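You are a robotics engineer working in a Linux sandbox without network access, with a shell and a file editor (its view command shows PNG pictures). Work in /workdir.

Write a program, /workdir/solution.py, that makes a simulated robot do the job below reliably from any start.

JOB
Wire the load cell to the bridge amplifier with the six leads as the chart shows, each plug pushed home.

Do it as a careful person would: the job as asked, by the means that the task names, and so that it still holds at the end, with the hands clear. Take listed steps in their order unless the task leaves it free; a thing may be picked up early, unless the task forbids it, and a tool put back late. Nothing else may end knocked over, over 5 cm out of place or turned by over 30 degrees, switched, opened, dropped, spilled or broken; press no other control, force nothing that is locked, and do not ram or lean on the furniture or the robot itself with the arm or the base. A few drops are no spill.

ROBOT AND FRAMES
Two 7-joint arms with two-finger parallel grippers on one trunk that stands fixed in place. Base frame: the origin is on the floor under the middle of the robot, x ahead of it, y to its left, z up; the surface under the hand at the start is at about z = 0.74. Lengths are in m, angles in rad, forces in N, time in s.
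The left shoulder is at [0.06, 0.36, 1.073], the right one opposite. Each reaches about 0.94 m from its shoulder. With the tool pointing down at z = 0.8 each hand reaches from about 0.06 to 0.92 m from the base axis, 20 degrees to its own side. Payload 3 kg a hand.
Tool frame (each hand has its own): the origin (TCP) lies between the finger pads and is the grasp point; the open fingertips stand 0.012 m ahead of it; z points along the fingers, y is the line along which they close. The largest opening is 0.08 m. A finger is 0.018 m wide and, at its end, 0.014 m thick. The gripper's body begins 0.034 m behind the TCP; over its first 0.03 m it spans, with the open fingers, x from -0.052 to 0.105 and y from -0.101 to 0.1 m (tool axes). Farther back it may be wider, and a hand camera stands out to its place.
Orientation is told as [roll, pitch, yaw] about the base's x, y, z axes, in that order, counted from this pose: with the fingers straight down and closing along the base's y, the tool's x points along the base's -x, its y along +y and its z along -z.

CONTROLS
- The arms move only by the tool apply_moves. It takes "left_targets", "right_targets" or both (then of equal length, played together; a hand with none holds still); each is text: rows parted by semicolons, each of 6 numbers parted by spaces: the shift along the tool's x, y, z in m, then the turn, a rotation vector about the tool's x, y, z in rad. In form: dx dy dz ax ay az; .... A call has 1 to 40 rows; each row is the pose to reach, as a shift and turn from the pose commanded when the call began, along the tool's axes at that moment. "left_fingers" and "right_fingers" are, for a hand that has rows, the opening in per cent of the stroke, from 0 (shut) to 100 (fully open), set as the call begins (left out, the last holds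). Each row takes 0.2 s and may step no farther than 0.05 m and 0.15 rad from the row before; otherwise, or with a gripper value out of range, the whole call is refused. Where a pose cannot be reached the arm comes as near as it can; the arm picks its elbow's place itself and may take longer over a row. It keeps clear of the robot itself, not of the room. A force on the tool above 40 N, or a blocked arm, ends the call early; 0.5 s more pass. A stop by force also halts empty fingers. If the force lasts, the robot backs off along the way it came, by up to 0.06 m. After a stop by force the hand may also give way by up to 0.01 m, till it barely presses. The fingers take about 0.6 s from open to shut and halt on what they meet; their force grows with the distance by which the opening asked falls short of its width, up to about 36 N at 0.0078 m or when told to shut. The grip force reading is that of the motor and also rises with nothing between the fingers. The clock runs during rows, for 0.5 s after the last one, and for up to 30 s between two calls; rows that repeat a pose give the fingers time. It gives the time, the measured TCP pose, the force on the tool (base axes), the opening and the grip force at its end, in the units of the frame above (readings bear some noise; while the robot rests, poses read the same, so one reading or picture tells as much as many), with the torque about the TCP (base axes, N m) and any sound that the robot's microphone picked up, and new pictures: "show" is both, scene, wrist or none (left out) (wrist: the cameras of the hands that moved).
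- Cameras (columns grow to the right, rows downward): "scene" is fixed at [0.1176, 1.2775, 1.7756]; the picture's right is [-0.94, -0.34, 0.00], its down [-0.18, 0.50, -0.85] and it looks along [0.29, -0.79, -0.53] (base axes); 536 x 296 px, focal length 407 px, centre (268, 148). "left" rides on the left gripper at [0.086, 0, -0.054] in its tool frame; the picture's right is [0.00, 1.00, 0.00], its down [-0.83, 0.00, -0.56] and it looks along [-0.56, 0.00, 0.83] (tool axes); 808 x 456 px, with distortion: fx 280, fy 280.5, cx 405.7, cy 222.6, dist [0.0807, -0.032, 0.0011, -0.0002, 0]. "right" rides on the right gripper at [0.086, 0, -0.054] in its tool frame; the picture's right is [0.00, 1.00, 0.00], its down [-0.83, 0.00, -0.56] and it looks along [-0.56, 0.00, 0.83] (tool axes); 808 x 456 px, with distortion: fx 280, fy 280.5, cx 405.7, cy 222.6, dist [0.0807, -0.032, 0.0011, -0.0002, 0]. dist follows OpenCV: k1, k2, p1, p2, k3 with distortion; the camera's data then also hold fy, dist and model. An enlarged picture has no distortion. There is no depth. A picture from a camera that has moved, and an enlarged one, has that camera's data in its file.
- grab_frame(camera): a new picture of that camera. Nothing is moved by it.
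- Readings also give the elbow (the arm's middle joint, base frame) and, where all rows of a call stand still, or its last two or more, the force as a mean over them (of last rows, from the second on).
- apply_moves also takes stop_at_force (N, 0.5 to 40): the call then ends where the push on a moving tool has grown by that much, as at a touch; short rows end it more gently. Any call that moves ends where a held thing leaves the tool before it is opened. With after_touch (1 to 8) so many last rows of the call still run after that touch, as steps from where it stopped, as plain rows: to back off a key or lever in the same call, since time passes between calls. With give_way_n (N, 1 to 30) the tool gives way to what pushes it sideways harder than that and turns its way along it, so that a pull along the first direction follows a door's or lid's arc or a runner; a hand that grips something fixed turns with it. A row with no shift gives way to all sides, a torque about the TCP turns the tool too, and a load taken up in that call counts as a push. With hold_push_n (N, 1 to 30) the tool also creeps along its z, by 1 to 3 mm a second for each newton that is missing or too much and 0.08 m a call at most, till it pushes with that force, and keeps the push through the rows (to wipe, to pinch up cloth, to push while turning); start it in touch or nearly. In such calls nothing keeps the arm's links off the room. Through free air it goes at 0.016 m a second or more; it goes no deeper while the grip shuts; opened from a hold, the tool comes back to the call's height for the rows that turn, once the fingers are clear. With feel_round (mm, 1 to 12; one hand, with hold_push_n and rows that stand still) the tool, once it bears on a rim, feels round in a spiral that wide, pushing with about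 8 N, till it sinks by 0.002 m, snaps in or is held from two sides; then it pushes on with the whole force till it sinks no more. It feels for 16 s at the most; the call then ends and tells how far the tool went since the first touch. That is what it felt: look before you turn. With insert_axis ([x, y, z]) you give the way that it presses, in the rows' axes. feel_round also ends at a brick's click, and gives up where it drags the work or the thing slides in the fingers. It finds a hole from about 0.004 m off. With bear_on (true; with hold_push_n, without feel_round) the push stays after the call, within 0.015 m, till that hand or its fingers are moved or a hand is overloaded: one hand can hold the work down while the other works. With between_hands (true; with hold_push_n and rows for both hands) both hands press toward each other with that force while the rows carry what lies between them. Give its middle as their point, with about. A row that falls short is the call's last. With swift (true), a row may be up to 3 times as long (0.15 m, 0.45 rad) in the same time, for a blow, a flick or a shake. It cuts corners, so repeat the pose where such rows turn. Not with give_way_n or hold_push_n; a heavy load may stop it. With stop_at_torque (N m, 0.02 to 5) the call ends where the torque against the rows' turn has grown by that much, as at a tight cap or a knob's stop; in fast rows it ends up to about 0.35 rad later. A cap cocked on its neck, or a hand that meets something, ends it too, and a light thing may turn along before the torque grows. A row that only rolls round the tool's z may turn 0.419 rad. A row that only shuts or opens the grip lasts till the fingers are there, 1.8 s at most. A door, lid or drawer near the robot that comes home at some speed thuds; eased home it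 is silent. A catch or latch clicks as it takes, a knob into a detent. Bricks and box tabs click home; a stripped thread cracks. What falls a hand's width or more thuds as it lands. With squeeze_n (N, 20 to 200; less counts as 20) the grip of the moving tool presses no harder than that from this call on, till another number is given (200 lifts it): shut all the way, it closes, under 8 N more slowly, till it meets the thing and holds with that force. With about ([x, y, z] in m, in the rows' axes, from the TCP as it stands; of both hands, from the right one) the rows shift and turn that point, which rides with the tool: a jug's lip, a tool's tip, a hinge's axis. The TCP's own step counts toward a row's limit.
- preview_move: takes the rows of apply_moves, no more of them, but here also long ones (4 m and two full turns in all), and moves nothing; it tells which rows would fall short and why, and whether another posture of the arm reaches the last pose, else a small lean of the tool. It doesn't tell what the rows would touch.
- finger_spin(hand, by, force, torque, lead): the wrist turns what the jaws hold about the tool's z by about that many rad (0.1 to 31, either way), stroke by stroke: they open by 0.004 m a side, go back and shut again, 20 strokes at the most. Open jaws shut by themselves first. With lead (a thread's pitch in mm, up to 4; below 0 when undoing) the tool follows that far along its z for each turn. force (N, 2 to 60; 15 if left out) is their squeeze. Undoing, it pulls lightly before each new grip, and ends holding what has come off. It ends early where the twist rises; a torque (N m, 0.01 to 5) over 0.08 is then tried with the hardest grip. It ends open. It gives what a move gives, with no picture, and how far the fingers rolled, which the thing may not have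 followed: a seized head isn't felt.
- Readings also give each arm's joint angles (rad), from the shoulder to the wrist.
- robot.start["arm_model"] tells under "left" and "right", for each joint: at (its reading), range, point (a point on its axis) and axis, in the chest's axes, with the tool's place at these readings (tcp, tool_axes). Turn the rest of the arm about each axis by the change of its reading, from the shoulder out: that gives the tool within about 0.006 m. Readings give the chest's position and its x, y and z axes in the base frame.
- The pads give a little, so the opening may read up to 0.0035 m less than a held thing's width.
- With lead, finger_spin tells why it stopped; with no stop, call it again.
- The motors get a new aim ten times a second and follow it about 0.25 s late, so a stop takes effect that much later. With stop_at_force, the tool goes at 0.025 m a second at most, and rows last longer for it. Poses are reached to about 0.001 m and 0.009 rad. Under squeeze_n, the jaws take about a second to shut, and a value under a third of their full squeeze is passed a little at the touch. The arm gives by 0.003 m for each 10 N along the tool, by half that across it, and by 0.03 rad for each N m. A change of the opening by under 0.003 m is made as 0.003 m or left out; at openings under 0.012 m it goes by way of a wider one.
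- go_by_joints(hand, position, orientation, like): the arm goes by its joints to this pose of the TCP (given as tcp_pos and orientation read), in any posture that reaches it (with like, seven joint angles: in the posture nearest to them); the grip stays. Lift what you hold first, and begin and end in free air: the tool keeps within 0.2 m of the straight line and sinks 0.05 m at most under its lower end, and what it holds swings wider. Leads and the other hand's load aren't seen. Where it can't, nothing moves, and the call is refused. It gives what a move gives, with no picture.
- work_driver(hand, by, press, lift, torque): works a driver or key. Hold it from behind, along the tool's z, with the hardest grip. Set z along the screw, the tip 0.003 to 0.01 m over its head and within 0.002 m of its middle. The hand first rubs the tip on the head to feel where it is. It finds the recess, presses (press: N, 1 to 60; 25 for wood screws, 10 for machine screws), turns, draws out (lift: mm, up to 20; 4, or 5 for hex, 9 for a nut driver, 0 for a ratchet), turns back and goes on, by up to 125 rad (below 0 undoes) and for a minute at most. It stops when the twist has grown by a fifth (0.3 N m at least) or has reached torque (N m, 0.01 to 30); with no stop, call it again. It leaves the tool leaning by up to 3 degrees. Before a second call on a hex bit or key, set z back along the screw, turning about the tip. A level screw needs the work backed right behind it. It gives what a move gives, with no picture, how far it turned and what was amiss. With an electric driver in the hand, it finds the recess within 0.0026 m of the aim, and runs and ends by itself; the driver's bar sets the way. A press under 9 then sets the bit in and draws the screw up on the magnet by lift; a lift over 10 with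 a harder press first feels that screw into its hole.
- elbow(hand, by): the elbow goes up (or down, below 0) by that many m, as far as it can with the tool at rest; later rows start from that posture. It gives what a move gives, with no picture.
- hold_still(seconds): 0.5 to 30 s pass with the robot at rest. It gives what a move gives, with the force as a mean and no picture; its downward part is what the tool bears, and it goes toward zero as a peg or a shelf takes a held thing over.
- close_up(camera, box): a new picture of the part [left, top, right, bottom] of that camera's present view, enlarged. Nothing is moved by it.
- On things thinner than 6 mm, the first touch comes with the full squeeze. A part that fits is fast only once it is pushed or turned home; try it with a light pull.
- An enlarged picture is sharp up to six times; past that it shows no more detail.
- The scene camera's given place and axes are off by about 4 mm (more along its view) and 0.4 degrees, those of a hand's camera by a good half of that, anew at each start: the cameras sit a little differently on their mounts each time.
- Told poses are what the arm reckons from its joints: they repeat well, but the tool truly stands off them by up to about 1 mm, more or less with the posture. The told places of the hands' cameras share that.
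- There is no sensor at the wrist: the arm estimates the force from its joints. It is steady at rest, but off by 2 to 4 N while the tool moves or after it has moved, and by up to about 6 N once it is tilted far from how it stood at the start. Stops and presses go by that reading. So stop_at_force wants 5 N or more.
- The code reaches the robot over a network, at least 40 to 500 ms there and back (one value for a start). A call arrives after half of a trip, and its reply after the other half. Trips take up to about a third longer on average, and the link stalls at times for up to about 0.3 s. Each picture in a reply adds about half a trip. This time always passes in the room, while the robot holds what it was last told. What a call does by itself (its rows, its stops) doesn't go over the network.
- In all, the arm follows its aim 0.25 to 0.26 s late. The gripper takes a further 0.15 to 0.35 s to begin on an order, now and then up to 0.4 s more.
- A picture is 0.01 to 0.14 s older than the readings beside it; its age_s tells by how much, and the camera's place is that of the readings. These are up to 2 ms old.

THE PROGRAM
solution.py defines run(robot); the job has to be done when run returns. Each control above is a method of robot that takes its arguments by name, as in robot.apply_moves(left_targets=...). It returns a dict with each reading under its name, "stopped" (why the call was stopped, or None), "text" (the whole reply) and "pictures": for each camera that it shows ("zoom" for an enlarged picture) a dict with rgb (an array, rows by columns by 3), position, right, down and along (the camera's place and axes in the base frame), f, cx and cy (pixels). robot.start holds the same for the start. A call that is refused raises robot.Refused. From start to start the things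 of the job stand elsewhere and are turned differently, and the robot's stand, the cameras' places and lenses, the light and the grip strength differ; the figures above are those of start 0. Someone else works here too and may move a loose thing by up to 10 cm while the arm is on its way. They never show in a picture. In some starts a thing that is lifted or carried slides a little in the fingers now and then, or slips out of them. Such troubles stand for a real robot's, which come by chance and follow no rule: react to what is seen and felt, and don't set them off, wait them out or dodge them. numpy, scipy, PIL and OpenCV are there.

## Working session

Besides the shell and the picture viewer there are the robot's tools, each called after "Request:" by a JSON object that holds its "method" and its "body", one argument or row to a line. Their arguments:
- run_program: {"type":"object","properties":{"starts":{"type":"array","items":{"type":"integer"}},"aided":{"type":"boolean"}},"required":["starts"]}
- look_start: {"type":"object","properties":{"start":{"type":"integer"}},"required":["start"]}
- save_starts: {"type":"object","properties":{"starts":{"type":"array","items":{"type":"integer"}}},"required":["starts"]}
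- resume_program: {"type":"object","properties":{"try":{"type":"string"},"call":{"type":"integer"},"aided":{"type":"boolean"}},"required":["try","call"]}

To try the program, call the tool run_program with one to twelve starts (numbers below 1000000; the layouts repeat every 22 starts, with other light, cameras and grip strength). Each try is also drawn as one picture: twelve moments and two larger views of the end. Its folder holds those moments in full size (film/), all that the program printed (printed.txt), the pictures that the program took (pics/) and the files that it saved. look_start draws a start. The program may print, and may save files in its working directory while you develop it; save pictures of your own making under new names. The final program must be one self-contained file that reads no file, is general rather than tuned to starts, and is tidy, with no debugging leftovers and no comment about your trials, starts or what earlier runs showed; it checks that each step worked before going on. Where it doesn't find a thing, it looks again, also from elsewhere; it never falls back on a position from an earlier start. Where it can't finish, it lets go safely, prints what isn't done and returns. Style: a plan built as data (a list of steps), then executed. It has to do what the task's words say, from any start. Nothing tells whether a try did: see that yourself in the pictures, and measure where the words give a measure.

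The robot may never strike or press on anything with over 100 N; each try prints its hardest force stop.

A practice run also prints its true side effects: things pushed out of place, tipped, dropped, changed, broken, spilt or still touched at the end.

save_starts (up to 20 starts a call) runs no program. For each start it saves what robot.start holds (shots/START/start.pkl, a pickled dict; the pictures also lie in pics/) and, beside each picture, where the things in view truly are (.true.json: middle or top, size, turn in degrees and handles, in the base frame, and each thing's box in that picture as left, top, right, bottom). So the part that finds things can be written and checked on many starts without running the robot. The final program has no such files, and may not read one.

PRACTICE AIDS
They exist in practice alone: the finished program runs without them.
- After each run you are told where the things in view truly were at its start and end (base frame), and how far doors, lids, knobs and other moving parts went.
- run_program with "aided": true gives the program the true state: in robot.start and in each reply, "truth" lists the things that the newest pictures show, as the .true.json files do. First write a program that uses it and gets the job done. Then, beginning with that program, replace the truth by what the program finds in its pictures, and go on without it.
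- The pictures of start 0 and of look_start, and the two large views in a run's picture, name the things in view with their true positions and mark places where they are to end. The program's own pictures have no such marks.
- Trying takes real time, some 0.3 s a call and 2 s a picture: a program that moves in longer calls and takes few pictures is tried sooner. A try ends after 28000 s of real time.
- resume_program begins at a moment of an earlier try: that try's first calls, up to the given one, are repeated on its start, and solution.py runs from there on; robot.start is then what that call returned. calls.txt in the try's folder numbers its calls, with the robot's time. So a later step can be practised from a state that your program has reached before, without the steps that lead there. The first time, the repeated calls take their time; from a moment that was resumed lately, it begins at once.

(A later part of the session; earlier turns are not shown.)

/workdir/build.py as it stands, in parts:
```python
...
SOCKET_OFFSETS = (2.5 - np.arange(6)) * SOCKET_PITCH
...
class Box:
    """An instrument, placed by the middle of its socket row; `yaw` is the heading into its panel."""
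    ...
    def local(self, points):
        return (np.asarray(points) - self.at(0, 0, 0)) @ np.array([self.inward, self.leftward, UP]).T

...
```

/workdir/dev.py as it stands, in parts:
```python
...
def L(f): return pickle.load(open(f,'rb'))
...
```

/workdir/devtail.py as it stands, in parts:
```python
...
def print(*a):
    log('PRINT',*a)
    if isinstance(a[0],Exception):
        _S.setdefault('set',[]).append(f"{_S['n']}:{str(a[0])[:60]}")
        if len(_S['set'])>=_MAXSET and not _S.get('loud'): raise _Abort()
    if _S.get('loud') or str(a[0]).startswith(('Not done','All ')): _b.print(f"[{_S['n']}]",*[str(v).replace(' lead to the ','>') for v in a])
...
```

```bash
cd /workdir && cut -c1-260 runs/041_start1/log.txt | head -120
```

```text
[18 15s] draw out [<red 0.733,0.380 98d s0.69>, <red 0.779,0.385 97d s0.67>] <left 0.734,0.330 -104d/10 cost 1.75 tail 0.05 back> [ 0.3734  0.4932  0.7746 -1.8137  0.1745  0.    ] [0.048  0.0788 0.006 ] [0.03723274657717135, -0.002996745413421542]
[28 56s] drawn True [ 0.0008 -0.0005 -0.0017  0.0024 -0.0005  0.0039] [-1.1 -0.4 -3.3] [-12.9  -3.8  -4.9]
[34 73s] untwist left [ 0.5206  0.4704  1.0999 -0.005  -0.     -0.002 ]
[50 90s] green [<green 0.687,0.026 81d s0.69>, <green 0.641,0.032 81d s0.68>]
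[50 90s] direct cell <left 0.640,0.023 61d/25 cost 1.22 tail 0.00 > 
[55 99s] landing <green 0.608,-0.072 -75d s0.06>
[63 132s] lie [ 1.5  0.2  0.  -0.1] 0.8033
[79 147s]   push 10.7:-1 9.7:-1 8.5:1 7.4:4 5.1:3 4.0:7 3.5:9 3.2:11 2.8:14 2.6:15 2.1:17 -0.7:16 SNAP [-15.8  -0.3   0.8] 0.0001
[85 154s] green [<green 0.622,-0.052 -57d s0.75>]
[85 154s] direct amplifier <right 0.617,-0.045 -57d/25 cost 0.42 tail 0.00 > 
[96 173s] lie [ 0.8  0.  -0.1 -0.6] 0.6657
[108 184s]   push 11.4:1 9.6:3 8.7:6 6.5:4 5.2:5 4.2:8 3.3:10 2.6:12 NO [-11.6   1.4   0. ] 0.0003
[112 192s]   felt 0.0001 5.6
[118 197s]   set [ 0.     -0.001  -0.0002] 22.2881 0.0106
[129 208s]   lever 20.1d/-44.8:17,15 20.5d/-44.8:13,15 21.3d/-44.8:18,19 21.7d/-44.5:16,18 22.7d/-44.9:12,12 SNAP
[135 216s] white [<white 0.744,-0.343 93d s0.72>, <white 0.790,-0.335 94d s0.68>]
[135 216s] direct cell <right 0.745,-0.352 93d/25 cost 0.00 tail 0.00 > 
[140 226s] landing <white 0.548,0.084 -75d s0.05>
[148 266s] lie [ 0.2  0.8  0.  -0.3] 0.7658
[163 280s]   push 11.5:1 9.8:4 8.9:5 6.4:6 4.7:6 3.7:10 2.9:12 2.6:14 1.7:14 0.6:14 -0.7:14 SNAP [-14.2  -1.6  -2.1] 0.0001
[171 294s] white [<white 0.566,0.026 -65d s0.77>]
[171 294s] direct amplifier <right 0.562,0.034 -65d/25 cost 0.82 tail 0.00 > 
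[182 315s] lie [ 1.2  0.2  0.1 -0.1] 0.7041
[194 327s]   push 11.3:-0 10.2:2 8.3:4 7.4:7 5.4:3 4.1:8 3.7:10 2.6:11 NO [-10.9   1.6  -1.2] 0.0
[198 333s]   felt -0.0004 6.6
[204 338s]   set [-0.0002  0.      0.0003] 22.2881 0.0106
[219 353s]   lever 20.3d/-44.4:16,18 20.6d/-44.5:16,19 20.9d/-44.5:19,19 21.9d/-44.9:16,17 22.5d/-44.9:20,20 22.8d/-44.9:15,17 23.7d/-45.0:16,18 24.4d/-45.2:14,17 SNAP
[225 360s] blue [<blue 0.508,-0.215 94d s0.74>, <blue 0.554,-0.210 93d s0.72>]
[225 360s] direct amplifier <right 0.554,-0.219 93d/25 cost 0.00 tail 0.00 > 
[230 370s] landing <blue 0.560,0.084 75d s0.05>
[238 409s] lie [-1.2 -0.5  0.6 -0.1] 0.8093
[249 420s]   push 11.0:0 8.9:-1 7.6:2 6.8:4 5.1:5 3.3:5 2.6:9 2.1:11 NO [-11.3  -0.6  -0.1] 0.0
[253 426s]   felt -0.0001 6.3
[259 432s]   set [-0.     -0.0003  0.0001] 22.1735 0.0106
[271 444s]   lever 20.0d/-43.8:18,19 20.5d/-44.0:10,14 21.1d/-44.2:17,17 22.0d/-44.3:19,19 22.9d/-44.1:17,16 23.4d/-44.2:15,18 SNAP
[275 451s] untwist left [ 0.52    0.4695  1.1006 -0.003   0.002   0.004 ]
[280 460s] blue [<blue 0.538,0.056 48d s0.73>]
[280 460s] direct cell <left 0.532,0.049 48d/25 cost 0.29 tail 0.00 > 
[291 478s] lie [ 2.   0.  -1.  -0.3] 0.7419
[309 495s]   push 11.1:2 9.1:3 7.6:5 7.1:7 5.8:8 4.1:8 3.3:8 2.9:11 2.0:13 1.5:16 1.3:17 -0.0:17 -1.2:17 -3.1:18 SNAP [-18.    2.1   1.2] 0.0002
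[315 502s] black [<black 0.509,-0.003 74d s0.78>, <black 0.600,-0.026 57d s0.61>]
[315 502s] direct cell <right 0.507,-0.012 74d/25 cost 0.00 tail 0.00 > 
[320 512s] landing <black 0.464,-0.036 -75d s0.06>
[328 545s] lie [ 1.   0.3 -0.3 -0.2] 0.747
[343 559s]   push 11.4:-0 9.6:2 8.6:3 6.6:4 4.5:5 3.4:8 2.9:10 2.3:12 2.0:13 -0.2:10 -1.4:11 SNAP [-10.5  -1.6  -5.5] 0.0004
[349 566s] black [<black 0.430,-0.085 -110d s0.76>]
[349 566s] direct amplifier <left 0.433,-0.076 -110d/25 cost 0.00 tail 0.00 > 
[360 587s] lie [ 1.2  0.2  0.7 -0.3] 0.8056
[373 600s]   push 11.3:-1 9.0:1 7.8:3 6.8:5 4.3:2 3.4:6 3.1:8 2.5:10 1.5:14 NO [-13.7   3.8   3.8] -0.0
[377 607s]   felt -0.0 7.0
[383 612s]   set [0.0008 0.     0.0007] 22.1735 0.011
[392 622s]   lever 19.9d/-43.5:10,15 20.8d/-43.8:16,18 21.9d/-43.8:11,14 22.7d/-43.8:23,16 SNAP
[396 630s] untwist left [ 0.5189  0.4703  1.1004  0.     -0.      0.002 ]
[398 636s] untwist right [ 0.5203 -0.4706  1.0999  0.002  -0.      0.    ]
[402 642s] red [<red 0.386,0.544 134d s0.74>, <red 0.737,0.384 17d s0.65>]
[402 642s] direct amplifier <left 0.729,0.382 17d/25 cost 0.00 tail 0.00 > 
[407 651s] landing <red 0.488,0.132 75d s0.05>
[415 688s] lie [0.2 0.7 0.6 0.2] 0.8274
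[428 700s]   push 10.4:-1 8.7:-0 7.2:1 5.0:1 4.1:4 2.8:8 1.7:7 0.7:8 -1.4:7 SNAP [-7.1  3.4  1.4] -0.0001
[434 707s] red [<red 0.516,0.199 98d s0.74>]
[434 707s] relocate <right 0.518,0.190 98d/25 cost 0.54 tail 0.00 >
[439 717s] landing <red 0.488,0.132 75d s0.06>
[447 735s] red [<red 0.492,0.140 84d s0.73>]
[447 735s] direct cell <left 0.491,0.131 64d/25 cost 1.25 tail 0.00 > 
[458 756s] lie [ 5.  -0.1 -0.6  0.3] 0.7562
[459 756s] box cell [-0.0021  0.0008  0.0009] 0.535
[474 771s]   push 10.1:-1 8.7:-1 7.4:0 6.4:3 4.6:4 2.5:6 1.7:9 1.1:11 0.5:13 0.2:15 -1.1:14 -2.7:14 SNAP [-14.    0.1   2.1] 0.0003
[478 778s] untwist left [ 0.5188  0.4687  1.1001  0.002   0.005  -0.004 ]
[480 786s] untwist right [ 0.5184 -0.4711  1.0991  0.      0.004   0.005 ]
[484 790s] yellow [<yellow 0.517,0.398 107d s0.66>, <yellow 0.558,0.412 87d s0.65>]
[484 790s] direct cell <left 0.519,0.389 107d/25 cost 0.82 tail 0.00 > 
[489 802s] landing <yellow 0.476,0.048 -75d s0.05>
[497 842s] lie [ 0.8  0.5  0.1 -0.5] 0.8113
[509 854s]   push 10.9:0 8.9:1 7.5:2 5.7:3 4.0:6 2.6:5 1.5:8 -0.4:9 SNAP [-9.4  1.3  1.8] 0.0002
[513 861s] untwist left [ 0.5209  0.471   1.0995 -0.      0.002  -0.002 ]
[518 872s] yellow [<yellow 0.475,0.047 -123d s0.69>]
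[518 872s] direct amplifier <right 0.480,0.054 237d/25 cost 0.80 tail 0.00 > 
[529 899s] lie [ 0.2  0.3  0.5 -0. ] 0.8644
[540 910s]   push 11.1:-1 9.3:2 8.4:4 6.8:5 4.9:5 4.1:9 3.5:13 NO [-12.8   1.6   2.2] -0.0001
[544 917s]   felt 0.0002 5.1
[550 922s]   set [-0.0004  0.0004  0.001 ] 22.5746 0.011
[562 934s]   lever 19.7d/-44.2:9,15 20.5d/-44.1:15,15 21.2d/-44.1:16,18 21.4d/-44.1:18,17 22.6d/-44.2:17,17 23.7d/-44.8:14,15 SNAP
[568 941s] inspect 12 12 12 0
[569 945s] untwist left [0.5193 0.47   1.1013 0.005  0.003  0.002 ]
[571 952s] untwist right [ 0.5178 -0.4704  1.0993 -0.008   0.002   0.004 ]
[575 960s] inspect 12 12 12 0
[577 966s] PRINT All twelve plugs are home.
[577 966s] real 1947.5168 cpu 23.5792
```

```bash
cd /workdir && for s in 5 9; do echo == $s; grep -v untwist runs/041_start$s/log.txt | cut -c1-230 | head -32; done
```

```text
== 5
[15 15s] draw out [<red 0.794,0.346 97d s0.65>, <red 0.841,0.351 102d s0.63>] <left 0.794,0.270 -98d/10 cost 2.30 tail 0.08 back> [ 0.4356  0.4598  0.7746 -1.7186  0.1745  0.    ] [0.0515 0.1031 0.006 ] [0.016825360156723312, -0.0
[25 58s] drawn True [-0.0001 -0.001   0.0005  0.0026 -0.0015  0.    ] [-1.3 -0.3  1.4] [-9.9 -4.9 -3.9]
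[51 95s] draw out [<green 0.696,0.018 116d s0.73>, <green 0.739,0.037 117d s0.71>] <left 0.696,0.018 -64d/25 cost 1.00 tail 0.00 back> [ 0.4415  0.334   0.7759 -1.1222  0.4363  0.    ] [0.002  0.0689 0.006 ] [0.15336867282189937]
[61 136s] drawn True [-0.0013 -0.0015  0.0005 -0.0007  0.0017 -0.0018] [-2.6 -0.8  0.1] [-7.  -0.4  1. ]
[71 162s] box amplifier [-0.0007  0.0003 -0.0019] 0.0438
[92 188s] green [<green 0.441,0.330 119d s0.81>]
[92 188s] direct cell <left 0.445,0.322 99d/25 cost 1.57 tail 0.00 > 
[97 201s] landing <green 0.548,0.132 -75d s0.06>
[105 239s] lie [4.  0.5 0.3 1.6] 0.7186
[120 256s]   push 11.1:0 9.4:3 8.3:6 6.6:4 5.5:6 4.6:9 4.2:12 4.1:16 3.4:16 3.1:20 3.1:24 NO [-24.3   0.9   1.1] 0.0005
[134 271s]   push 4.0:0 3.9:7 3.9:10 3.9:14 3.6:19 3.6:22 3.5:25 3.3:29 2.5:30 NO [-30.    2.7   5.4] 0.0004
[147 285s]   push 4.0:1 3.9:7 3.9:10 3.9:17 3.9:20 3.8:23 3.7:29 3.0:31 NO [-30.9   4.9   5.9] 0.0
[163 302s]   push 4.0:-3 4.0:5 4.0:11 3.9:15 3.9:18 3.8:21 3.7:26 2.9:28 2.2:29 0.5:30 -1.2:31 NO [-30.5   3.5   4.9] -0.0002
[166 306s] trouble the green plug did not go home
[166 306s] PRINT the green plug did not go home
[172 319s] inspect 1 0 0 0
[182 338s]   push 4.0:0 4.0:6 3.9:12 3.9:15 3.9:17 3.8:21 3.8:26 NO [-25.8   4.4   1.5] 0.001
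[196 353s]   push 4.0:-2 4.0:6 4.0:12 3.9:16 3.9:19 3.8:24 3.7:27 2.8:30 2.3:31 NO [-30.4   9.9   5.9] 0.0001
[215 375s]   push 4.0:-0 4.0:7 4.0:10 3.9:13 3.9:16 3.8:22 3.7:25 3.0:26 1.9:28 0.1:26 -1.0:27 -2.5:28 -3.2:28 -5.1:27 NO [-27.3   7.    5.8] 0.0001
[234 396s]   push 4.0:-1 4.0:5 4.0:12 3.9:15 3.8:18 3.8:24 3.6:27 2.8:27 1.9:28 0.2:28 -0.6:28 -2.4:28 -3.4:28 -4.9:28 NO [-27.9   5.5   5.6] 0.0003
[237 400s] PRINT the green plug did not go home
[241 408s] inspect 1 0 0 0
[250 425s]   push 4.2:0 4.2:6 4.2:12 4.1:15 4.0:20 4.0:24 NO [-24.1   5.    2.3] 0.0007
[264 440s]   push 4.0:0 4.0:8 3.9:11 3.9:14 3.8:20 3.8:23 3.7:26 3.3:29 2.7:30 NO [-30.2   6.8   4.7] -0.0001
[277 455s]   push 4.0:-0 4.0:5 4.0:13 4.0:15 3.9:18 4.1:23 4.0:28 3.6:31 NO [-30.5   6.2   6.7] -0.0001
[294 473s]   push 4.0:0 4.0:7 4.0:11 4.0:13 3.9:19 3.9:22 3.7:26 3.6:29 2.1:29 1.4:30 -0.1:29 -1.3:30 NO [-30.1   4.    4.1] 0.0009
[297 478s] PRINT the green plug did not go home
[301 486s] inspect 1 0 0 0
[311 504s]   push 4.2:0 4.2:6 4.1:12 4.1:15 4.0:20 3.7:24 3.7:26 NO [-26.2   5.8   3.4] 0.0008
[326 520s]   push 4.0:1 4.0:7 4.0:10 3.9:16 3.8:20 3.8:22 3.8:25 3.7:28 1.9:26 1.9:30 NO [-30.    3.3   3.2] 0.0002
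[340 536s]   push 4.0:1 4.0:8 3.9:12 3.9:14 3.9:20 3.8:23 3.7:27 3.6:29 2.5:32 NO [-31.6   2.6   8. ] 0.0003
[354 552s]   push 4.0:3 4.0:9 3.9:13 3.9:17 3.9:19 3.7:26 3.6:28 3.1:29 2.1:31 NO [-31.2   5.    5.1] 0.0001
== 9
[15 12s] draw out [<green 0.684,-0.010 108d s0.68>, <green 0.640,-0.023 107d s0.67>] <left 0.640,-0.023 -73d/0 cost 1.00 tail 0.00 back> [ 0.4193  0.3165  0.7732 -1.2667  0.      0.    ] [ 0.0062 -0.0046  0.006 ] [0.22631348982658
[25 51s] drawn True [-0.     -0.      0.0004  0.0027 -0.005   0.    ] [-1.5  0.2 -2.3] [-6.4 -0.8  2.2]
[45 76s] green [<green 0.421,0.314 107d s0.75>, <green 0.704,0.017 -6d s0.73>]
[45 76s] direct amplifier <right 0.695,0.018 -6d/25 cost 0.00 tail 0.00 > 
[50 84s] landing <green 0.608,0.024 75d s0.06>
[58 116s] lie [ 0.  -0.3  1.1 -0.5] 0.6847
[70 127s]   push 11.7:1 9.7:3 7.9:3 6.2:3 4.8:7 4.4:8 3.5:10 2.0:11 NO [-10.8  -0.5   1.4] 0.0
[74 134s]   felt -0.0001 3.6
[80 139s]   set [-0.0004 -0.0007  0.0002] 22.4026 0.0105
[90 149s]   lever 20.1d/-44.5:23,22 20.3d/-44.4:13,14 21.1d/-44.8:14,14 21.9d/-44.7:13,13 SNAP
[98 162s] green [<green 0.585,0.062 80d s0.71>]
[98 162s] direct cell <right 0.583,0.053 80d/25 cost 0.00 tail 0.00 > 
[109 181s] lie [ 0.5 -0.6  1.6 -8. ] 0.6438
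[119 190s]   push 11.2:2 9.7:3 8.9:4 7.7:9 7.3:8 7.3:14 NO [-13.6  -4.1  -1.1] 0.0007
[125 197s] lie [  0.2  -0.2   0.3 -11.6] 0.6735
[131 203s]   push 12.6:6 12.5:12 NO [-12.   -3.8   0.6] 0.0
[137 210s] lie [ 0.8  0.2 -0.9 -4.4] 0.7189
[153 224s]   push 11.2:-0 9.1:1 8.3:4 7.5:6 6.8:9 5.8:9 5.1:11 4.8:13 4.6:16 4.1:21 3.8:22 3.7:25 NO [-25.   -7.    1.3] 0.0004
[169 238s]   push 4.0:-0 4.0:5 3.8:11 3.8:13 3.7:18 3.6:23 3.6:26 2.9:27 1.5:29 0.5:29 -0.0:30 NO [-30.1  -6.7   4.7] 0.001
[188 256s]   push 4.0:-1 4.0:4 3.9:9 3.9:13 3.8:18 3.8:23 3.7:25 3.6:26 1.9:27 0.6:26 0.1:28 -1.1:29 -2.9:30 -3.2:30 NO [-30.2  -6.5   3.9] 0.0011
[207 274s]   push 4.0:-1 4.0:4 3.9:10 3.8:13 3.8:17 3.8:20 3.1:26 2.8:26 2.1:27 0.8:29 0.1:30 -2.5:29 -2.5:29 -4.5:29 NO [-28.9  -9.2   1.1] 0.0007
[210 278s] trouble the green plug did not go home
[210 278s] PRINT the green plug did not go home
[215 290s] inspect 2 1 1 0
[226 306s]   push 4.3:0 4.3:6 4.1:12 3.8:14 3.8:18 3.7:21 3.5:23 3.5:27 NO [-27.3   4.2   2.9] 0.0003
[240 318s]   push 4.0:1 4.0:7 4.0:10 4.0:13 3.9:19 3.9:22 3.9:26 3.8:28 2.9:31 NO [-30.7   9.7   6.5] -0.0001
[253 330s]   push 4.0:-0 4.0:6 3.9:12 3.8:15 3.5:19 3.4:25 3.4:28 3.3:31 NO [-31.2   6.2   5.6] -0.0001
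[267 343s]   push 4.0:-1 3.9:5 3.9:11 3.9:14 3.8:18 3.6:21 3.5:24 3.0:29 3.0:31 NO [-30.9   9.3   6. ] -0.0002
[270 347s] PRINT the green plug did not go home
[274 354s] inspect 2 1 1 0
[284 370s]   push 4.5:0 4.5:6 4.4:12 4.4:15 4.3:21 4.3:24 4.2:27 NO [-26.8   3.9   2.3] 0.0005
[295 379s]   push 4.0:0 4.0:6 4.0:10 3.9:16 3.9:20 3.9:22 3.8:26 3.5:31 NO [-31.    6.4   5.4] -0.0002
```

```bash
cd /workdir && cat held_data.py jt.py dev.py && ls runs/041_start2/*.pk | head -50 | xargs -n1 basename | tr '\n' ' '
```

```text
from dev import *
def data(pat='/workdir/runs/029*/p*_insert_?z.pk'):
    out=[]
    for f in sorted(glob.glob(pat)):
        d=L(f);tt=[x for x in (d['truth'] or []) if x['name'].endswith(' plug')]
        if not tt: continue
        x=min(tt,key=lambda x:np.linalg.norm(np.array(x['centre'])-d['pose'][:3]))
        ax=attitude(*d['pose'][3:])@attitude(0,TILT).T
        pit=rad(x.get('tilt',90)-90)-(d['pose'][4]-TILT)
        tl=np.r_[(np.array(x['centre'])-d['pose'][:3])@ax-[GRIP_BEHIND,0,-GRIP_HEIGHT]-0.002*np.array([np.cos(pit),0,np.sin(pit)]),pit]
        if np.linalg.norm(tl[:3])<0.015: out.append((f,x['name'].split()[0],tl))
    return out
def fmt(l): return np.r_[l[:3]*1000,np.degrees(l[3])].round(1)
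if __name__=='__main__':
    D=data();pickle.dump(D,open('/workdir/sv/held.pkl','wb'));print(len(D))
import sys,re
# usage: jt.py run hand first last
run,hand,a,b=sys.argv[1],sys.argv[2],int(sys.argv[3]),int(sys.argv[4])
for l in open(f'/workdir/runs/{run}/joints.txt'):
    n=int(l.split()[0])
    if a<=n<=b:
        le,ri=l.split(' right ');t=le.split(' left ')[1] if hand[0]=='l' else ri
        if len(hand)==1: t=re.sub(r' e\[.*?\] q\[.*?\]','',t)
        print(n,t.strip().replace(', ',' '))
import glob,pickle,json,time,sys
exec(compile(''.join(open(f).read() for f in sorted(glob.glob('/workdir/src/*.py'))),'/workdir/build.py','exec'))
open('/workdir/build.py','w').write(''.join(open(f).read() for f in sorted(glob.glob('/workdir/src/*.py'))))
np.set_printoptions(precision=4,suppress=True,linewidth=200)
def L(f): return pickle.load(open(f,'rb'))
def P(f,cal=False):
    d=L(f)
    if 'error' in d: return Picture(d,d['error'],d['tool'])
    return Picture(d,mount_error(d,0.08),tool_pose(d)[1]) if cal else Picture(d)
def show(ims,cols,name='a'):
    ims=[np.clip(i,0,255).astype('u1') for i in ims]
    while len(ims)%cols: ims.append(ims[0]*0)
    cv2.imwrite(f'/workdir/view/{name}.png',np.vstack([np.hstack(ims[i:i+cols]) for i in range(0,len(ims),cols)])[:,:,::-1])
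def Q(f):
    d=L(f);p=Picture.__new__(Picture);p.__dict__.update(d);p.rgb=cv2.imdecode(d['rgb'],1).astype('f4');p.hidden=cv2.imdecode(d['hidden'],0)
    p.boxes={k:Box(**v) for k,v in d['boxes'].items()};p.file=f;return p
def log(*a): print(*a)
Plug.__repr__=lambda p:f"<{p.colour} {p.centre[0]:.3f},{p.centre[1]:.3f} {np.degrees(p.yaw):.0f}d s{p.score:.2f}>"
class FakeRobot:
    def __init__(s,i): s.start=L(f'/workdir/shots/{i}/start.pkl')
def planner_of(run,lo=0,hi=12,start=None):
    fs=[f for f in sorted(glob.glob(f'/workdir/runs/{run}/p*plans_*.pk')) if lo<=int(f.split('/')[-1][1:5])<=hi]
    ps=[Q(f) for f in fs]
    for p in ps:
        for box in p.boxes.values():
            for low, high in box.blocks(): p.hide(box.world(corners(low - 0.001, high + 0.001)))
    sv=Survey([Plan(p,(0.62,0.0),(0.36,0.72),0.0015) for p in ps])
    i=int(run.split('start')[1].split('_')[0]) if start is None else start
    return Planner(Hands(FakeRobot(i if i<40 else i%22)),ps[-1].boxes,sv,sv.seen,[]),ps
p0002_find_instruments_l.pk p0003_find_instruments_r.pk p0005_plans_l.pk p0006_plans_r.pk p0008_plans_l.pk p0009_plans_r.pk p0011_plans_l.pk p0012_plans_r.pk p0014_plans_l.pk p0015_plans_r.pk p0017_aim_rz.pk p0024_look_at_r.pk p0027_lie_lz.pk p0028_lie_rz.pk p0029_look_at_r.pk p0108_find_instruments_l.pk p0109_find_instruments_r.pk p0111_look_at_l.pk p0123_plans_l.pk p0124_plans_r.pk p0126_aim_rz.pk p0131_look_at_r.pk p0134_lie_lz.pk p0135_lie_rz.pk p0136_look_at_r.pk p0173_find_instruments_l.pk p0174_find_instruments_r.pk p0176_look_at_r.pk p0238_find_instruments_l.pk p0239_find_instruments_r.pk p0241_look_at_r.pk p0250_plans_l.pk p0251_plans_r.pk p0253_aim_rz.pk p0260_look_at_r.pk p0263_lie_lz.pk p0264_lie_rz.pk p0265_look_at_r.pk 
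```

```bash
cd /workdir && cat devres.py t_law.py
```

```text
def revive(robot,folder,call):
    """dev: rebuild the Job of an earlier try from its newest picture before that call"""
    import glob,pickle,json,re
    f=[g for g in sorted(glob.glob(f'/workdir/runs/{folder}/p0*.pk')+glob.glob(f'/workdir/runs/{folder}/p1*.pk')) if int(g.split('/')[-1][1:5])<=call+1][-1]
    d=pickle.load(open(f,'rb'))
    s0=pickle.load(open('/workdir/shots/0/start.pkl','rb'))
    pics={}
    folder=sorted(glob.glob(f"/workdir/runs/*_{folder.split('_')[1]}/pics/000_left.json"))[-1].split('/')[-3]
    for h in HANDS:
        pics[h]=json.load(open(f'/workdir/runs/{folder}/pics/000_{h}.json'));pics[h]['rgb']=cv2.imread(f'/workdir/runs/{folder}/pics/000_{h}.png')[:,:,::-1]
    now=robot.start if 'left_tcp_pos' in robot.start else robot.hold_still(seconds=0.5)
    robot.start={**s0,'pictures':pics}
    _S['n']=call;_S['loud']=1
    job=Job(robot);job.hands.reply=now
    job.boxes={k:Box(**v) for k,v in d['boxes'].items()};job.seated=set(d['seated'])
    return job
def press(h,hand,home,box,pitch=0,up=0,side=0,yaw=0,limit=30,step=0.8,tag=''):
    inward=box.inward;A=np.array([inward,box.leftward,UP])
    def at(gap,k=1):
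        p=shifted(home,k*(up/1000-0.029*rad(pitch))*UP-(gap/1000+0.01*k*rad(pitch))*inward+k*(side/1000-0.029*rad(yaw))*box.leftward);p[4]+=k*rad(pitch);p[3]+=k*rad(yaw);return p
    h.move(hand,at(22,0),speed=0.05);h.move(hand,at(18,0),speed=0.02)
    snaps,rest=h.heard.count('snap'),h.force(hand)
    h.move(hand,at(10,0),speed=0.012);h.move(hand,at(5,1),speed=0.006);T=[];top=-99
    for k in range(30):
        miss=A@(h.pose(hand)-at(0))[:3]*1000;F=A@(h.force(hand)-rest)
        T.append(f"{-miss[0]:.1f}:{-F[0]:.0f}")
        if h.heard.count('snap')>snaps or -F[0]>limit or miss[0]>6: break
        last=F,miss
        h.move(hand,shifted(h.pose(hand),(step if -F[0]>6 else 2)/1000*inward))
    ok=h.heard.count('snap')>snaps
    print(tag,*T[:1],*T[1:-5:3],*T[-5:],'SNAP' if ok else 'NO','rest',(A@rest).round(0),'F',last[0][1:].round(0),'off',last[1][1:].round(1))
    return ok
def regrip(h,hand,box,index):
    home=socket_pose(box,index)
    h.move(hand,shifted(h.pose(hand),-0.005*box.inward),speed=0.01)
    h.move(hand,opening=0.02)
    for k in range(3): h.move(hand,home,speed=0.02)
    h.move(hand,opening=0);home=h.pose(hand)
    h.move(hand,shifted(home,-0.022*box.inward),speed=0.01)
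    return home
```

```bash
cd /workdir && for s in 1 6 10 13 16 20 21; do echo == $s; awk '/direct/{d=$4" "$5} /\] (green|white|blue|black|red|yellow) \[/{c=$3} / push /{ if (d ~ /cell/) {sub(/.* push /,""); n=split($0,a," "); o=""; for(i=1;i<=n;i++){split(a[i],b,":"); if (b[1]+0<5 || a[i]!~/:/) o=o" "a[i]}; print c,d,o}}' runs/041_start$s/log.txt | cut -c1-200; done
```

```text
== 1
green cell <left  4.0:7 3.5:9 3.2:11 2.8:14 2.6:15 2.1:17 -0.7:16 SNAP [-15.8 -0.3 0.8] 0.0001
white cell <right  4.7:6 3.7:10 2.9:12 2.6:14 1.7:14 0.6:14 -0.7:14 SNAP [-14.2 -1.6 -2.1] 0.0001
blue cell <left  4.1:8 3.3:8 2.9:11 2.0:13 1.5:16 1.3:17 -0.0:17 -1.2:17 -3.1:18 SNAP [-18. 2.1 1.2] 0.0002
black cell <right  4.5:5 3.4:8 2.9:10 2.3:12 2.0:13 -0.2:10 -1.4:11 SNAP [-10.5 -1.6 -5.5] 0.0004
red cell <left  4.6:4 2.5:6 1.7:9 1.1:11 0.5:13 0.2:15 -1.1:14 -2.7:14 SNAP [-14. 0.1 2.1] 0.0003
yellow cell <left  4.0:6 2.6:5 1.5:8 -0.4:9 SNAP [-9.4 1.3 1.8] 0.0002
== 6
green cell <left  NO [-11.5 2.7 1. ] -0.0001
green cell <left  4.1:10 3.3:12 3.1:13 1.7:14 0.8:15 -0.2:15 SNAP [-15.4 1.7 -0.1] 0.0003
white cell <right  4.1:5 3.4:9 2.4:10 1.9:14 0.6:13 -1.1:14 SNAP [-13.7 -5.6 0.7] 0.0003
== 10
green cell <right  4.9:4 4.1:8 3.4:9 2.8:13 2.1:15 -0.4:12 SNAP [-11.8 -3.2 3.9] -0.0001
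white cell <left  4.8:6 4.0:9 3.6:11 2.8:14 2.7:15 1.6:16 0.3:16 -0.7:16 SNAP [-16.5 0. 2.9] 0.0001
blue cell <right  4.9:27 NO [-25.5 -10.5 3.9] 0.0
blue cell <right  4.0:-0 4.0:6 3.5:10 3.3:14 3.3:16 3.2:21 3.1:25 3.0:29 2.4:31 NO [-29.2 -12.2 8.3] 0.0002
blue cell <right  4.0:-1 4.0:5 3.8:11 3.7:13 3.4:16 3.3:19 2.9:26 2.1:27 1.3:27 0.3:29 -0.7:29 -2.4:31 NO [-29.7 -10.8 7.4] 0.0
blue cell <right  4.0:-2 4.0:5 3.9:10 3.8:13 3.6:16 3.4:19 3.3:22 0.3:19 -1.0:18 SNAP [-17.3 -6.9 1.9] 0.0
black cell <right  NO [-10.4 -3.5 2. ] -0.0001
black cell <right  2.3:3 1.8:7 1.2:10 0.7:13 0.1:17 -0.3:17 -2.8:13 SNAP [-13.1 -1.8 3.4] 0.0005
== 13
green cell <right  4.1:9 3.2:11 2.7:14 2.0:14 0.7:14 -0.5:13 SNAP [-13.4 -1.8 0.3] 0.0002
white cell <right  4.5:16 4.0:19 3.6:22 3.4:22 2.7:24 -1.2:18 SNAP [-17.6 -2. -0.6] 0.0005
== 16
green cell <right  3.9:6 2.8:9 2.4:12 2.3:12 1.2:13 -0.3:14 -1.5:14 SNAP [-14.1 -5.2 1.7] 0.0001
white cell <right  4.6:7 3.4:7 2.9:10 2.3:12 2.2:14 1.2:17 0.8:19 0.7:21 -1.9:17 SNAP [-17.3 -5.7 -3.7] 0.0004
blue cell <right  3.8:4 2.7:7 2.1:9 2.0:10 0.9:11 0.4:14 -1.3:13 -2.3:13 SNAP [-12.8 -3.1 -1.1] 0.0001
black cell <right  4.9:4 3.3:7 2.5:9 2.3:11 1.9:11 -0.9:9 SNAP [-9.4 -1.8 0.1] -0.0
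red cell <left  4.0:4 3.0:6 2.0:8 0.3:9 -1.0:9 SNAP [-9.1 3.6 2.2] 0.0002
yellow cell <left  4.8:4 3.9:6 3.0:9 2.4:10 1.1:10 0.9:13 -1.0:11 SNAP [-11.5 1.2 2.1] 0.0001
== 20
green cell <left  4.4:8 4.0:11 3.7:14 3.0:15 2.3:18 1.8:21 1.8:23 -0.4:19 -1.8:18 SNAP [-18.2 0.9 0.5] 0.0002
white cell <right  3.7:8 2.7:11 2.3:14 1.6:16 0.1:16 -0.9:16 SNAP [-16. -1.1 1.3] 0.0002
blue cell <left  4.6:6 3.2:7 3.0:9 2.3:11 2.0:14 1.9:17 1.8:20 1.0:21 -1.6:20 -2.4:21 -4.2:20 NO [-19.6 2.9 2.8] -0.0
blue cell <left  4.0:0 3.9:7 3.9:10 3.9:15 3.8:19 3.7:22 3.2:24 2.4:26 0.3:22 -1.1:23 -2.8:22 -2.8:24 -4.1:23 NO [-23.4 5.3 3. ] -0.0001
blue cell <left  4.0:1 4.0:6 4.0:9 3.9:15 3.9:18 3.8:21 3.1:23 1.4:23 0.9:24 -0.2:24 -2.5:18 -2.7:23 -4.3:23 NO [-22.6 6.9 2.3] 0.0006
blue cell <left  4.0:2 3.9:10 3.9:12 3.9:16 3.9:19 3.0:24 2.6:24 0.8:24 -0.3:23 -1.5:24 -2.4:23 -3.8:23 -5.7:21 NO [-20.8 6.5 0.1] 0.0008
blue cell <left  4.1:0 4.1:7 4.1:10 4.0:16 3.0:17 SNAP [-17.4 2.5 3.2] 0.0001
black cell <right  4.5:3 3.4:5 2.1:8 0.3:8 -0.8:9 SNAP [-8.5 0.7 -2. ] 0.0
red cell <left  4.1:3 2.5:5 1.1:7 -0.2:7 -1.4:7 SNAP [-7.1 4. 0.2] -0.0
== 21
green cell <right  4.3:6 3.8:8 3.0:11 2.4:12 1.6:14 0.7:14 -1.2:14 SNAP [-14.1 -3.3 3.3] 0.0004
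white cell <right  4.6:9 4.0:12 3.2:15 2.9:17 0.2:16 -0.7:16 SNAP [-15. -4.7 1. ] -0.0
blue cell <right  NO [-9.8 -5.1 -1.3] 0.0008
blue cell <right  4.2:3 3.3:7 2.8:9 2.1:11 1.6:13 -0.2:12 -1.5:13 SNAP [-12.2 -3.8 -0.6] -0.0001
black cell <right  3.7:5 3.0:11 2.7:12 2.1:16 1.3:19 1.0:24 NO [-24.1 -2.7 0.4] 0.0002
black cell <right  4.0:5 3.9:14 3.6:16 2.6:18 1.3:13 SNAP [-12.7 -1.2 0.1] 0.0003
red cell <right  4.0:3 2.9:6 1.3:7 -0.0:6 -1.8:7 SNAP [-6.4 -1.4 1.6] -0.0002
yellow cell <left  4.8:9 4.1:12 3.3:15 3.1:16 2.5:18 2.5:19 -0.5:16 SNAP [-16.4 1.1 -2.5] 0.0
```

```bash
cd /workdir && cat > tgap.py <<'E'
from dev import *
def tbox(t,name):
    for x in t:
        if ('load cell' in x['name'] if name=='cell' else 'amplifier' in x['name']) and 'size' in x: return x
for f in sys.argv[1:]:
    for g in sorted(glob.glob(f)):
        d=L(g);t=d['truth'] or []
        o=[]
        for x in t:
            if x['name'].endswith('plug') and x['centre'][2]>0.77:
                for k,v in d['boxes'].items():
                    b=Box(**v);l=b.local(np.array(x['centre']))
                    i=abs(SOCKET_OFFSETS-l[1]).argmin()
                    if abs(l[0])<0.04 and abs(SOCKET_OFFSETS[i]-l[1])<0.01:
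                        o.append(f"{x['name'][:-5]}>{k[0]}{i} x{l[0]*1000:.1f} y{(l[1]-SOCKET_OFFSETS[i])*1000:.1f} z{(l[2]-0.04)*1000:.1f} t{x.get('tilt')}")
        print(g.split('/')[-2][4:],g.split('/')[-1][1:12],' | '.join(o))
E
python tgap.py 'runs/041_start2/p*find_instruments_l.pk' 'runs/041_start5/p*find_instruments_l.pk' 'runs/041_start9/p*find_instruments_l.pk' 'runs/041_start20/p*find_instruments_l.pk'; python -c "
from dev import *
d=L(glob.glob('runs/041_start5/p017*find_instruments_l.pk')[0])
for x in d['truth']: print(x)
" | cut -c1-330 | head -20
```

```text
start2 0002_find_i 
start2 0108_find_i green>c2 x-13.4 y0.3 z-1.0 t92
start2 0173_find_i green>c2 x-10.9 y-0.1 z0.0 t90 | green>a4 x-15.5 y-0.1 z0.0 t91
start2 0238_find_i green>c2 x-11.0 y-0.0 z0.0 t90 | green>a4 x-12.5 y0.0 z-1.0 t92
start5 0002_find_i 
start5 0032_find_i 
start5 0070_find_i 
start5 0171_find_i green>c2 x-15.9 y-0.6 z-1.0 t93
start5 0240_find_i green>c2 x-15.8 y-0.2 z-1.0 t93
start5 0300_find_i green>c2 x-16.0 y-0.0 z-1.0 t93
start9 0002_find_i 
start9 0032_find_i 
start9 0214_find_i green>c2 x-16.6 y0.4 z-2.0 t94 | green>a4 x-12.5 y0.9 z0.0 t90
start9 0273_find_i green>c2 x-16.1 y0.1 z-1.0 t93 | green>a4 x-12.7 y1.0 z0.0 t90
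start9 0326_find_i green>c2 x-16.2 y0.3 z-1.0 t93 | green>a4 x-12.8 y0.9 z0.0 t90
start20 0002_find_i 
start20 0032_find_i 
start20 0325_find_i green>c2 x-12.6 y0.1 z0.0 t90 | green>a4 x-12.3 y0.7 z0.0 t90 | white>c3 x-12.8 y0.1 z0.0 t90 | white>a5 x-13.4 y1.1 z-1.0 t92
start20 0358_find_i green>c2 x-11.3 y0.5 z0.0 t90 | green>a4 x-13.8 y0.7 z0.0 t90 | white>c3 x-11.7 y0.5 z0.0 t90 | white>a5 x-14.2 y0.2 z-1.0 t92
start20 0537_find_i blue>c1 x-1.3 y1.8 z0.0 t90 | blue>a2 x-12.0 y1.5 z0.0 t90 | green>c2 x-1.8 y1.8 z0.0 t90 | green>a4 x-12.9 y1.5 z0.0 t90 | white>c3 x-4.3 y1.9 z0.0 t90 | white>a5 x-12.3 y1.2 z0.0 t90
{'name': 'red lead', 'centre': [0.585, 0.375, 0.744], 'corners': [[0.458, 0.521, 0.749], [0.784, 0.348, 0.746], [0.784, 0.348, 0.746], [0.458, 0.521, 0.749]], 'top_z': 0.753}
{'name': 'red plug', 'centre': [0.444, 0.54, 0.743], 'size': [0.012, 0.012, 0.051], 'yaw': -110.0, 'tilt': 77, 'foot_top_z': [0.731, 0.756]}
{'name': 'red plug', 'centre': [0.807, 0.344, 0.746], 'size': [0.012, 0.012, 0.051], 'yaw': 82.0, 'tilt': 90, 'foot_top_z': [0.738, 0.754]}
{'name': 'blue lead', 'centre': [0.697, -0.447, 0.744], 'corners': [[0.614, -0.36, 0.747], [0.738, -0.541, 0.742], [0.762, -0.52, 0.742], [0.652, -0.339, 0.747]], 'top_z': 0.747}
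{'name': 'blue plug', 'centre': [0.601, -0.34, 0.746], 'size': [0.012, 0.012, 0.051], 'yaw': 15.0, 'tilt': 89, 'foot_top_z': [0.739, 0.753]}
{'name': 'blue plug', 'centre': [0.64, -0.318, 0.746], 'size': [0.012, 0.012, 0.051], 'yaw': 22.0, 'tilt': 89, 'foot_top_z': [0.739, 0.754]}
{'name': 'green lead', 'centre': [0.641, 0.185, 0.749], 'corners': [[0.554, 0.21, 0.744], [0.56, 0.121, 0.746], [0.758, 0.079, 0.777], [0.663, 0.269, 0.745]], 'top_z': 0.777}
{'name': 'green plug', 'centre': [0.781, 0.078, 0.779], 'size': [0.012, 0.012, 0.051], 'yaw': -22.0, 'tilt': 93, 'foot_top_z': [0.771, 0.786]}
{'name': 'green plug', 'centre': [0.57, 0.099, 0.746], 'size': [0.012, 0.012, 0.051], 'yaw': 23.0, 'tilt': 90, 'foot_top_z': [0.739, 0.753]}
{'name': 'white lead', 'centre': [0.67, -0.39, 0.743], 'corners': [[0.626, -0.479, 0.742], [0.656, -0.49, 0.742], [0.721, -0.286, 0.746], [0.67, -0.268, 0.746]], 'top_z': 0.746}
{'name': 'white plug', 'centre': [0.675, -0.245, 0.746], 'size': [0.012, 0.012, 0.051], 'yaw': 161.0, 'tilt': 90, 'foot_top_z': [0.74, 0.752]}
{'name': 'white plug', 'centre': [0.721, -0.262, 0.746], 'size': [0.012, 0.012, 0.051], 'yaw': 7.0, 'tilt': 90, 'foot_top_z': [0.74, 0.752]}
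{'name': 'yellow lead', 'centre': [0.649, 0.166, 0.742], 'corners': [[0.587, 0.266, 0.746], [0.688, 0.072, 0.742], [0.713, 0.091, 0.742], [0.602, 0.27, 0.746]], 'top_z': 0.746}
{'name': 'yellow plug', 'centre': [0.577, 0.288, 0.746], 'size': [0.012, 0.012, 0.051], 'yaw': -160.0, 'tilt': 90, 'foot_top_z': [0.74, 0.752]}
{'name': 'yellow plug', 'centre': [0.59, 0.291, 0.746], 'size': [0.012, 0.012, 0.051], 'yaw': -151.0, 'tilt': 90, 'foot_top_z': [0.739, 0.753]}
{'name': 'black lead', 'centre': [0.618, -0.136, 0.742], 'corners': [[0.574, -0.031, 0.746], [0.629, -0.235, 0.742], [0.661, -0.23, 0.742], [0.59, -0.021, 0.746]], 'top_z': 0.746}
```

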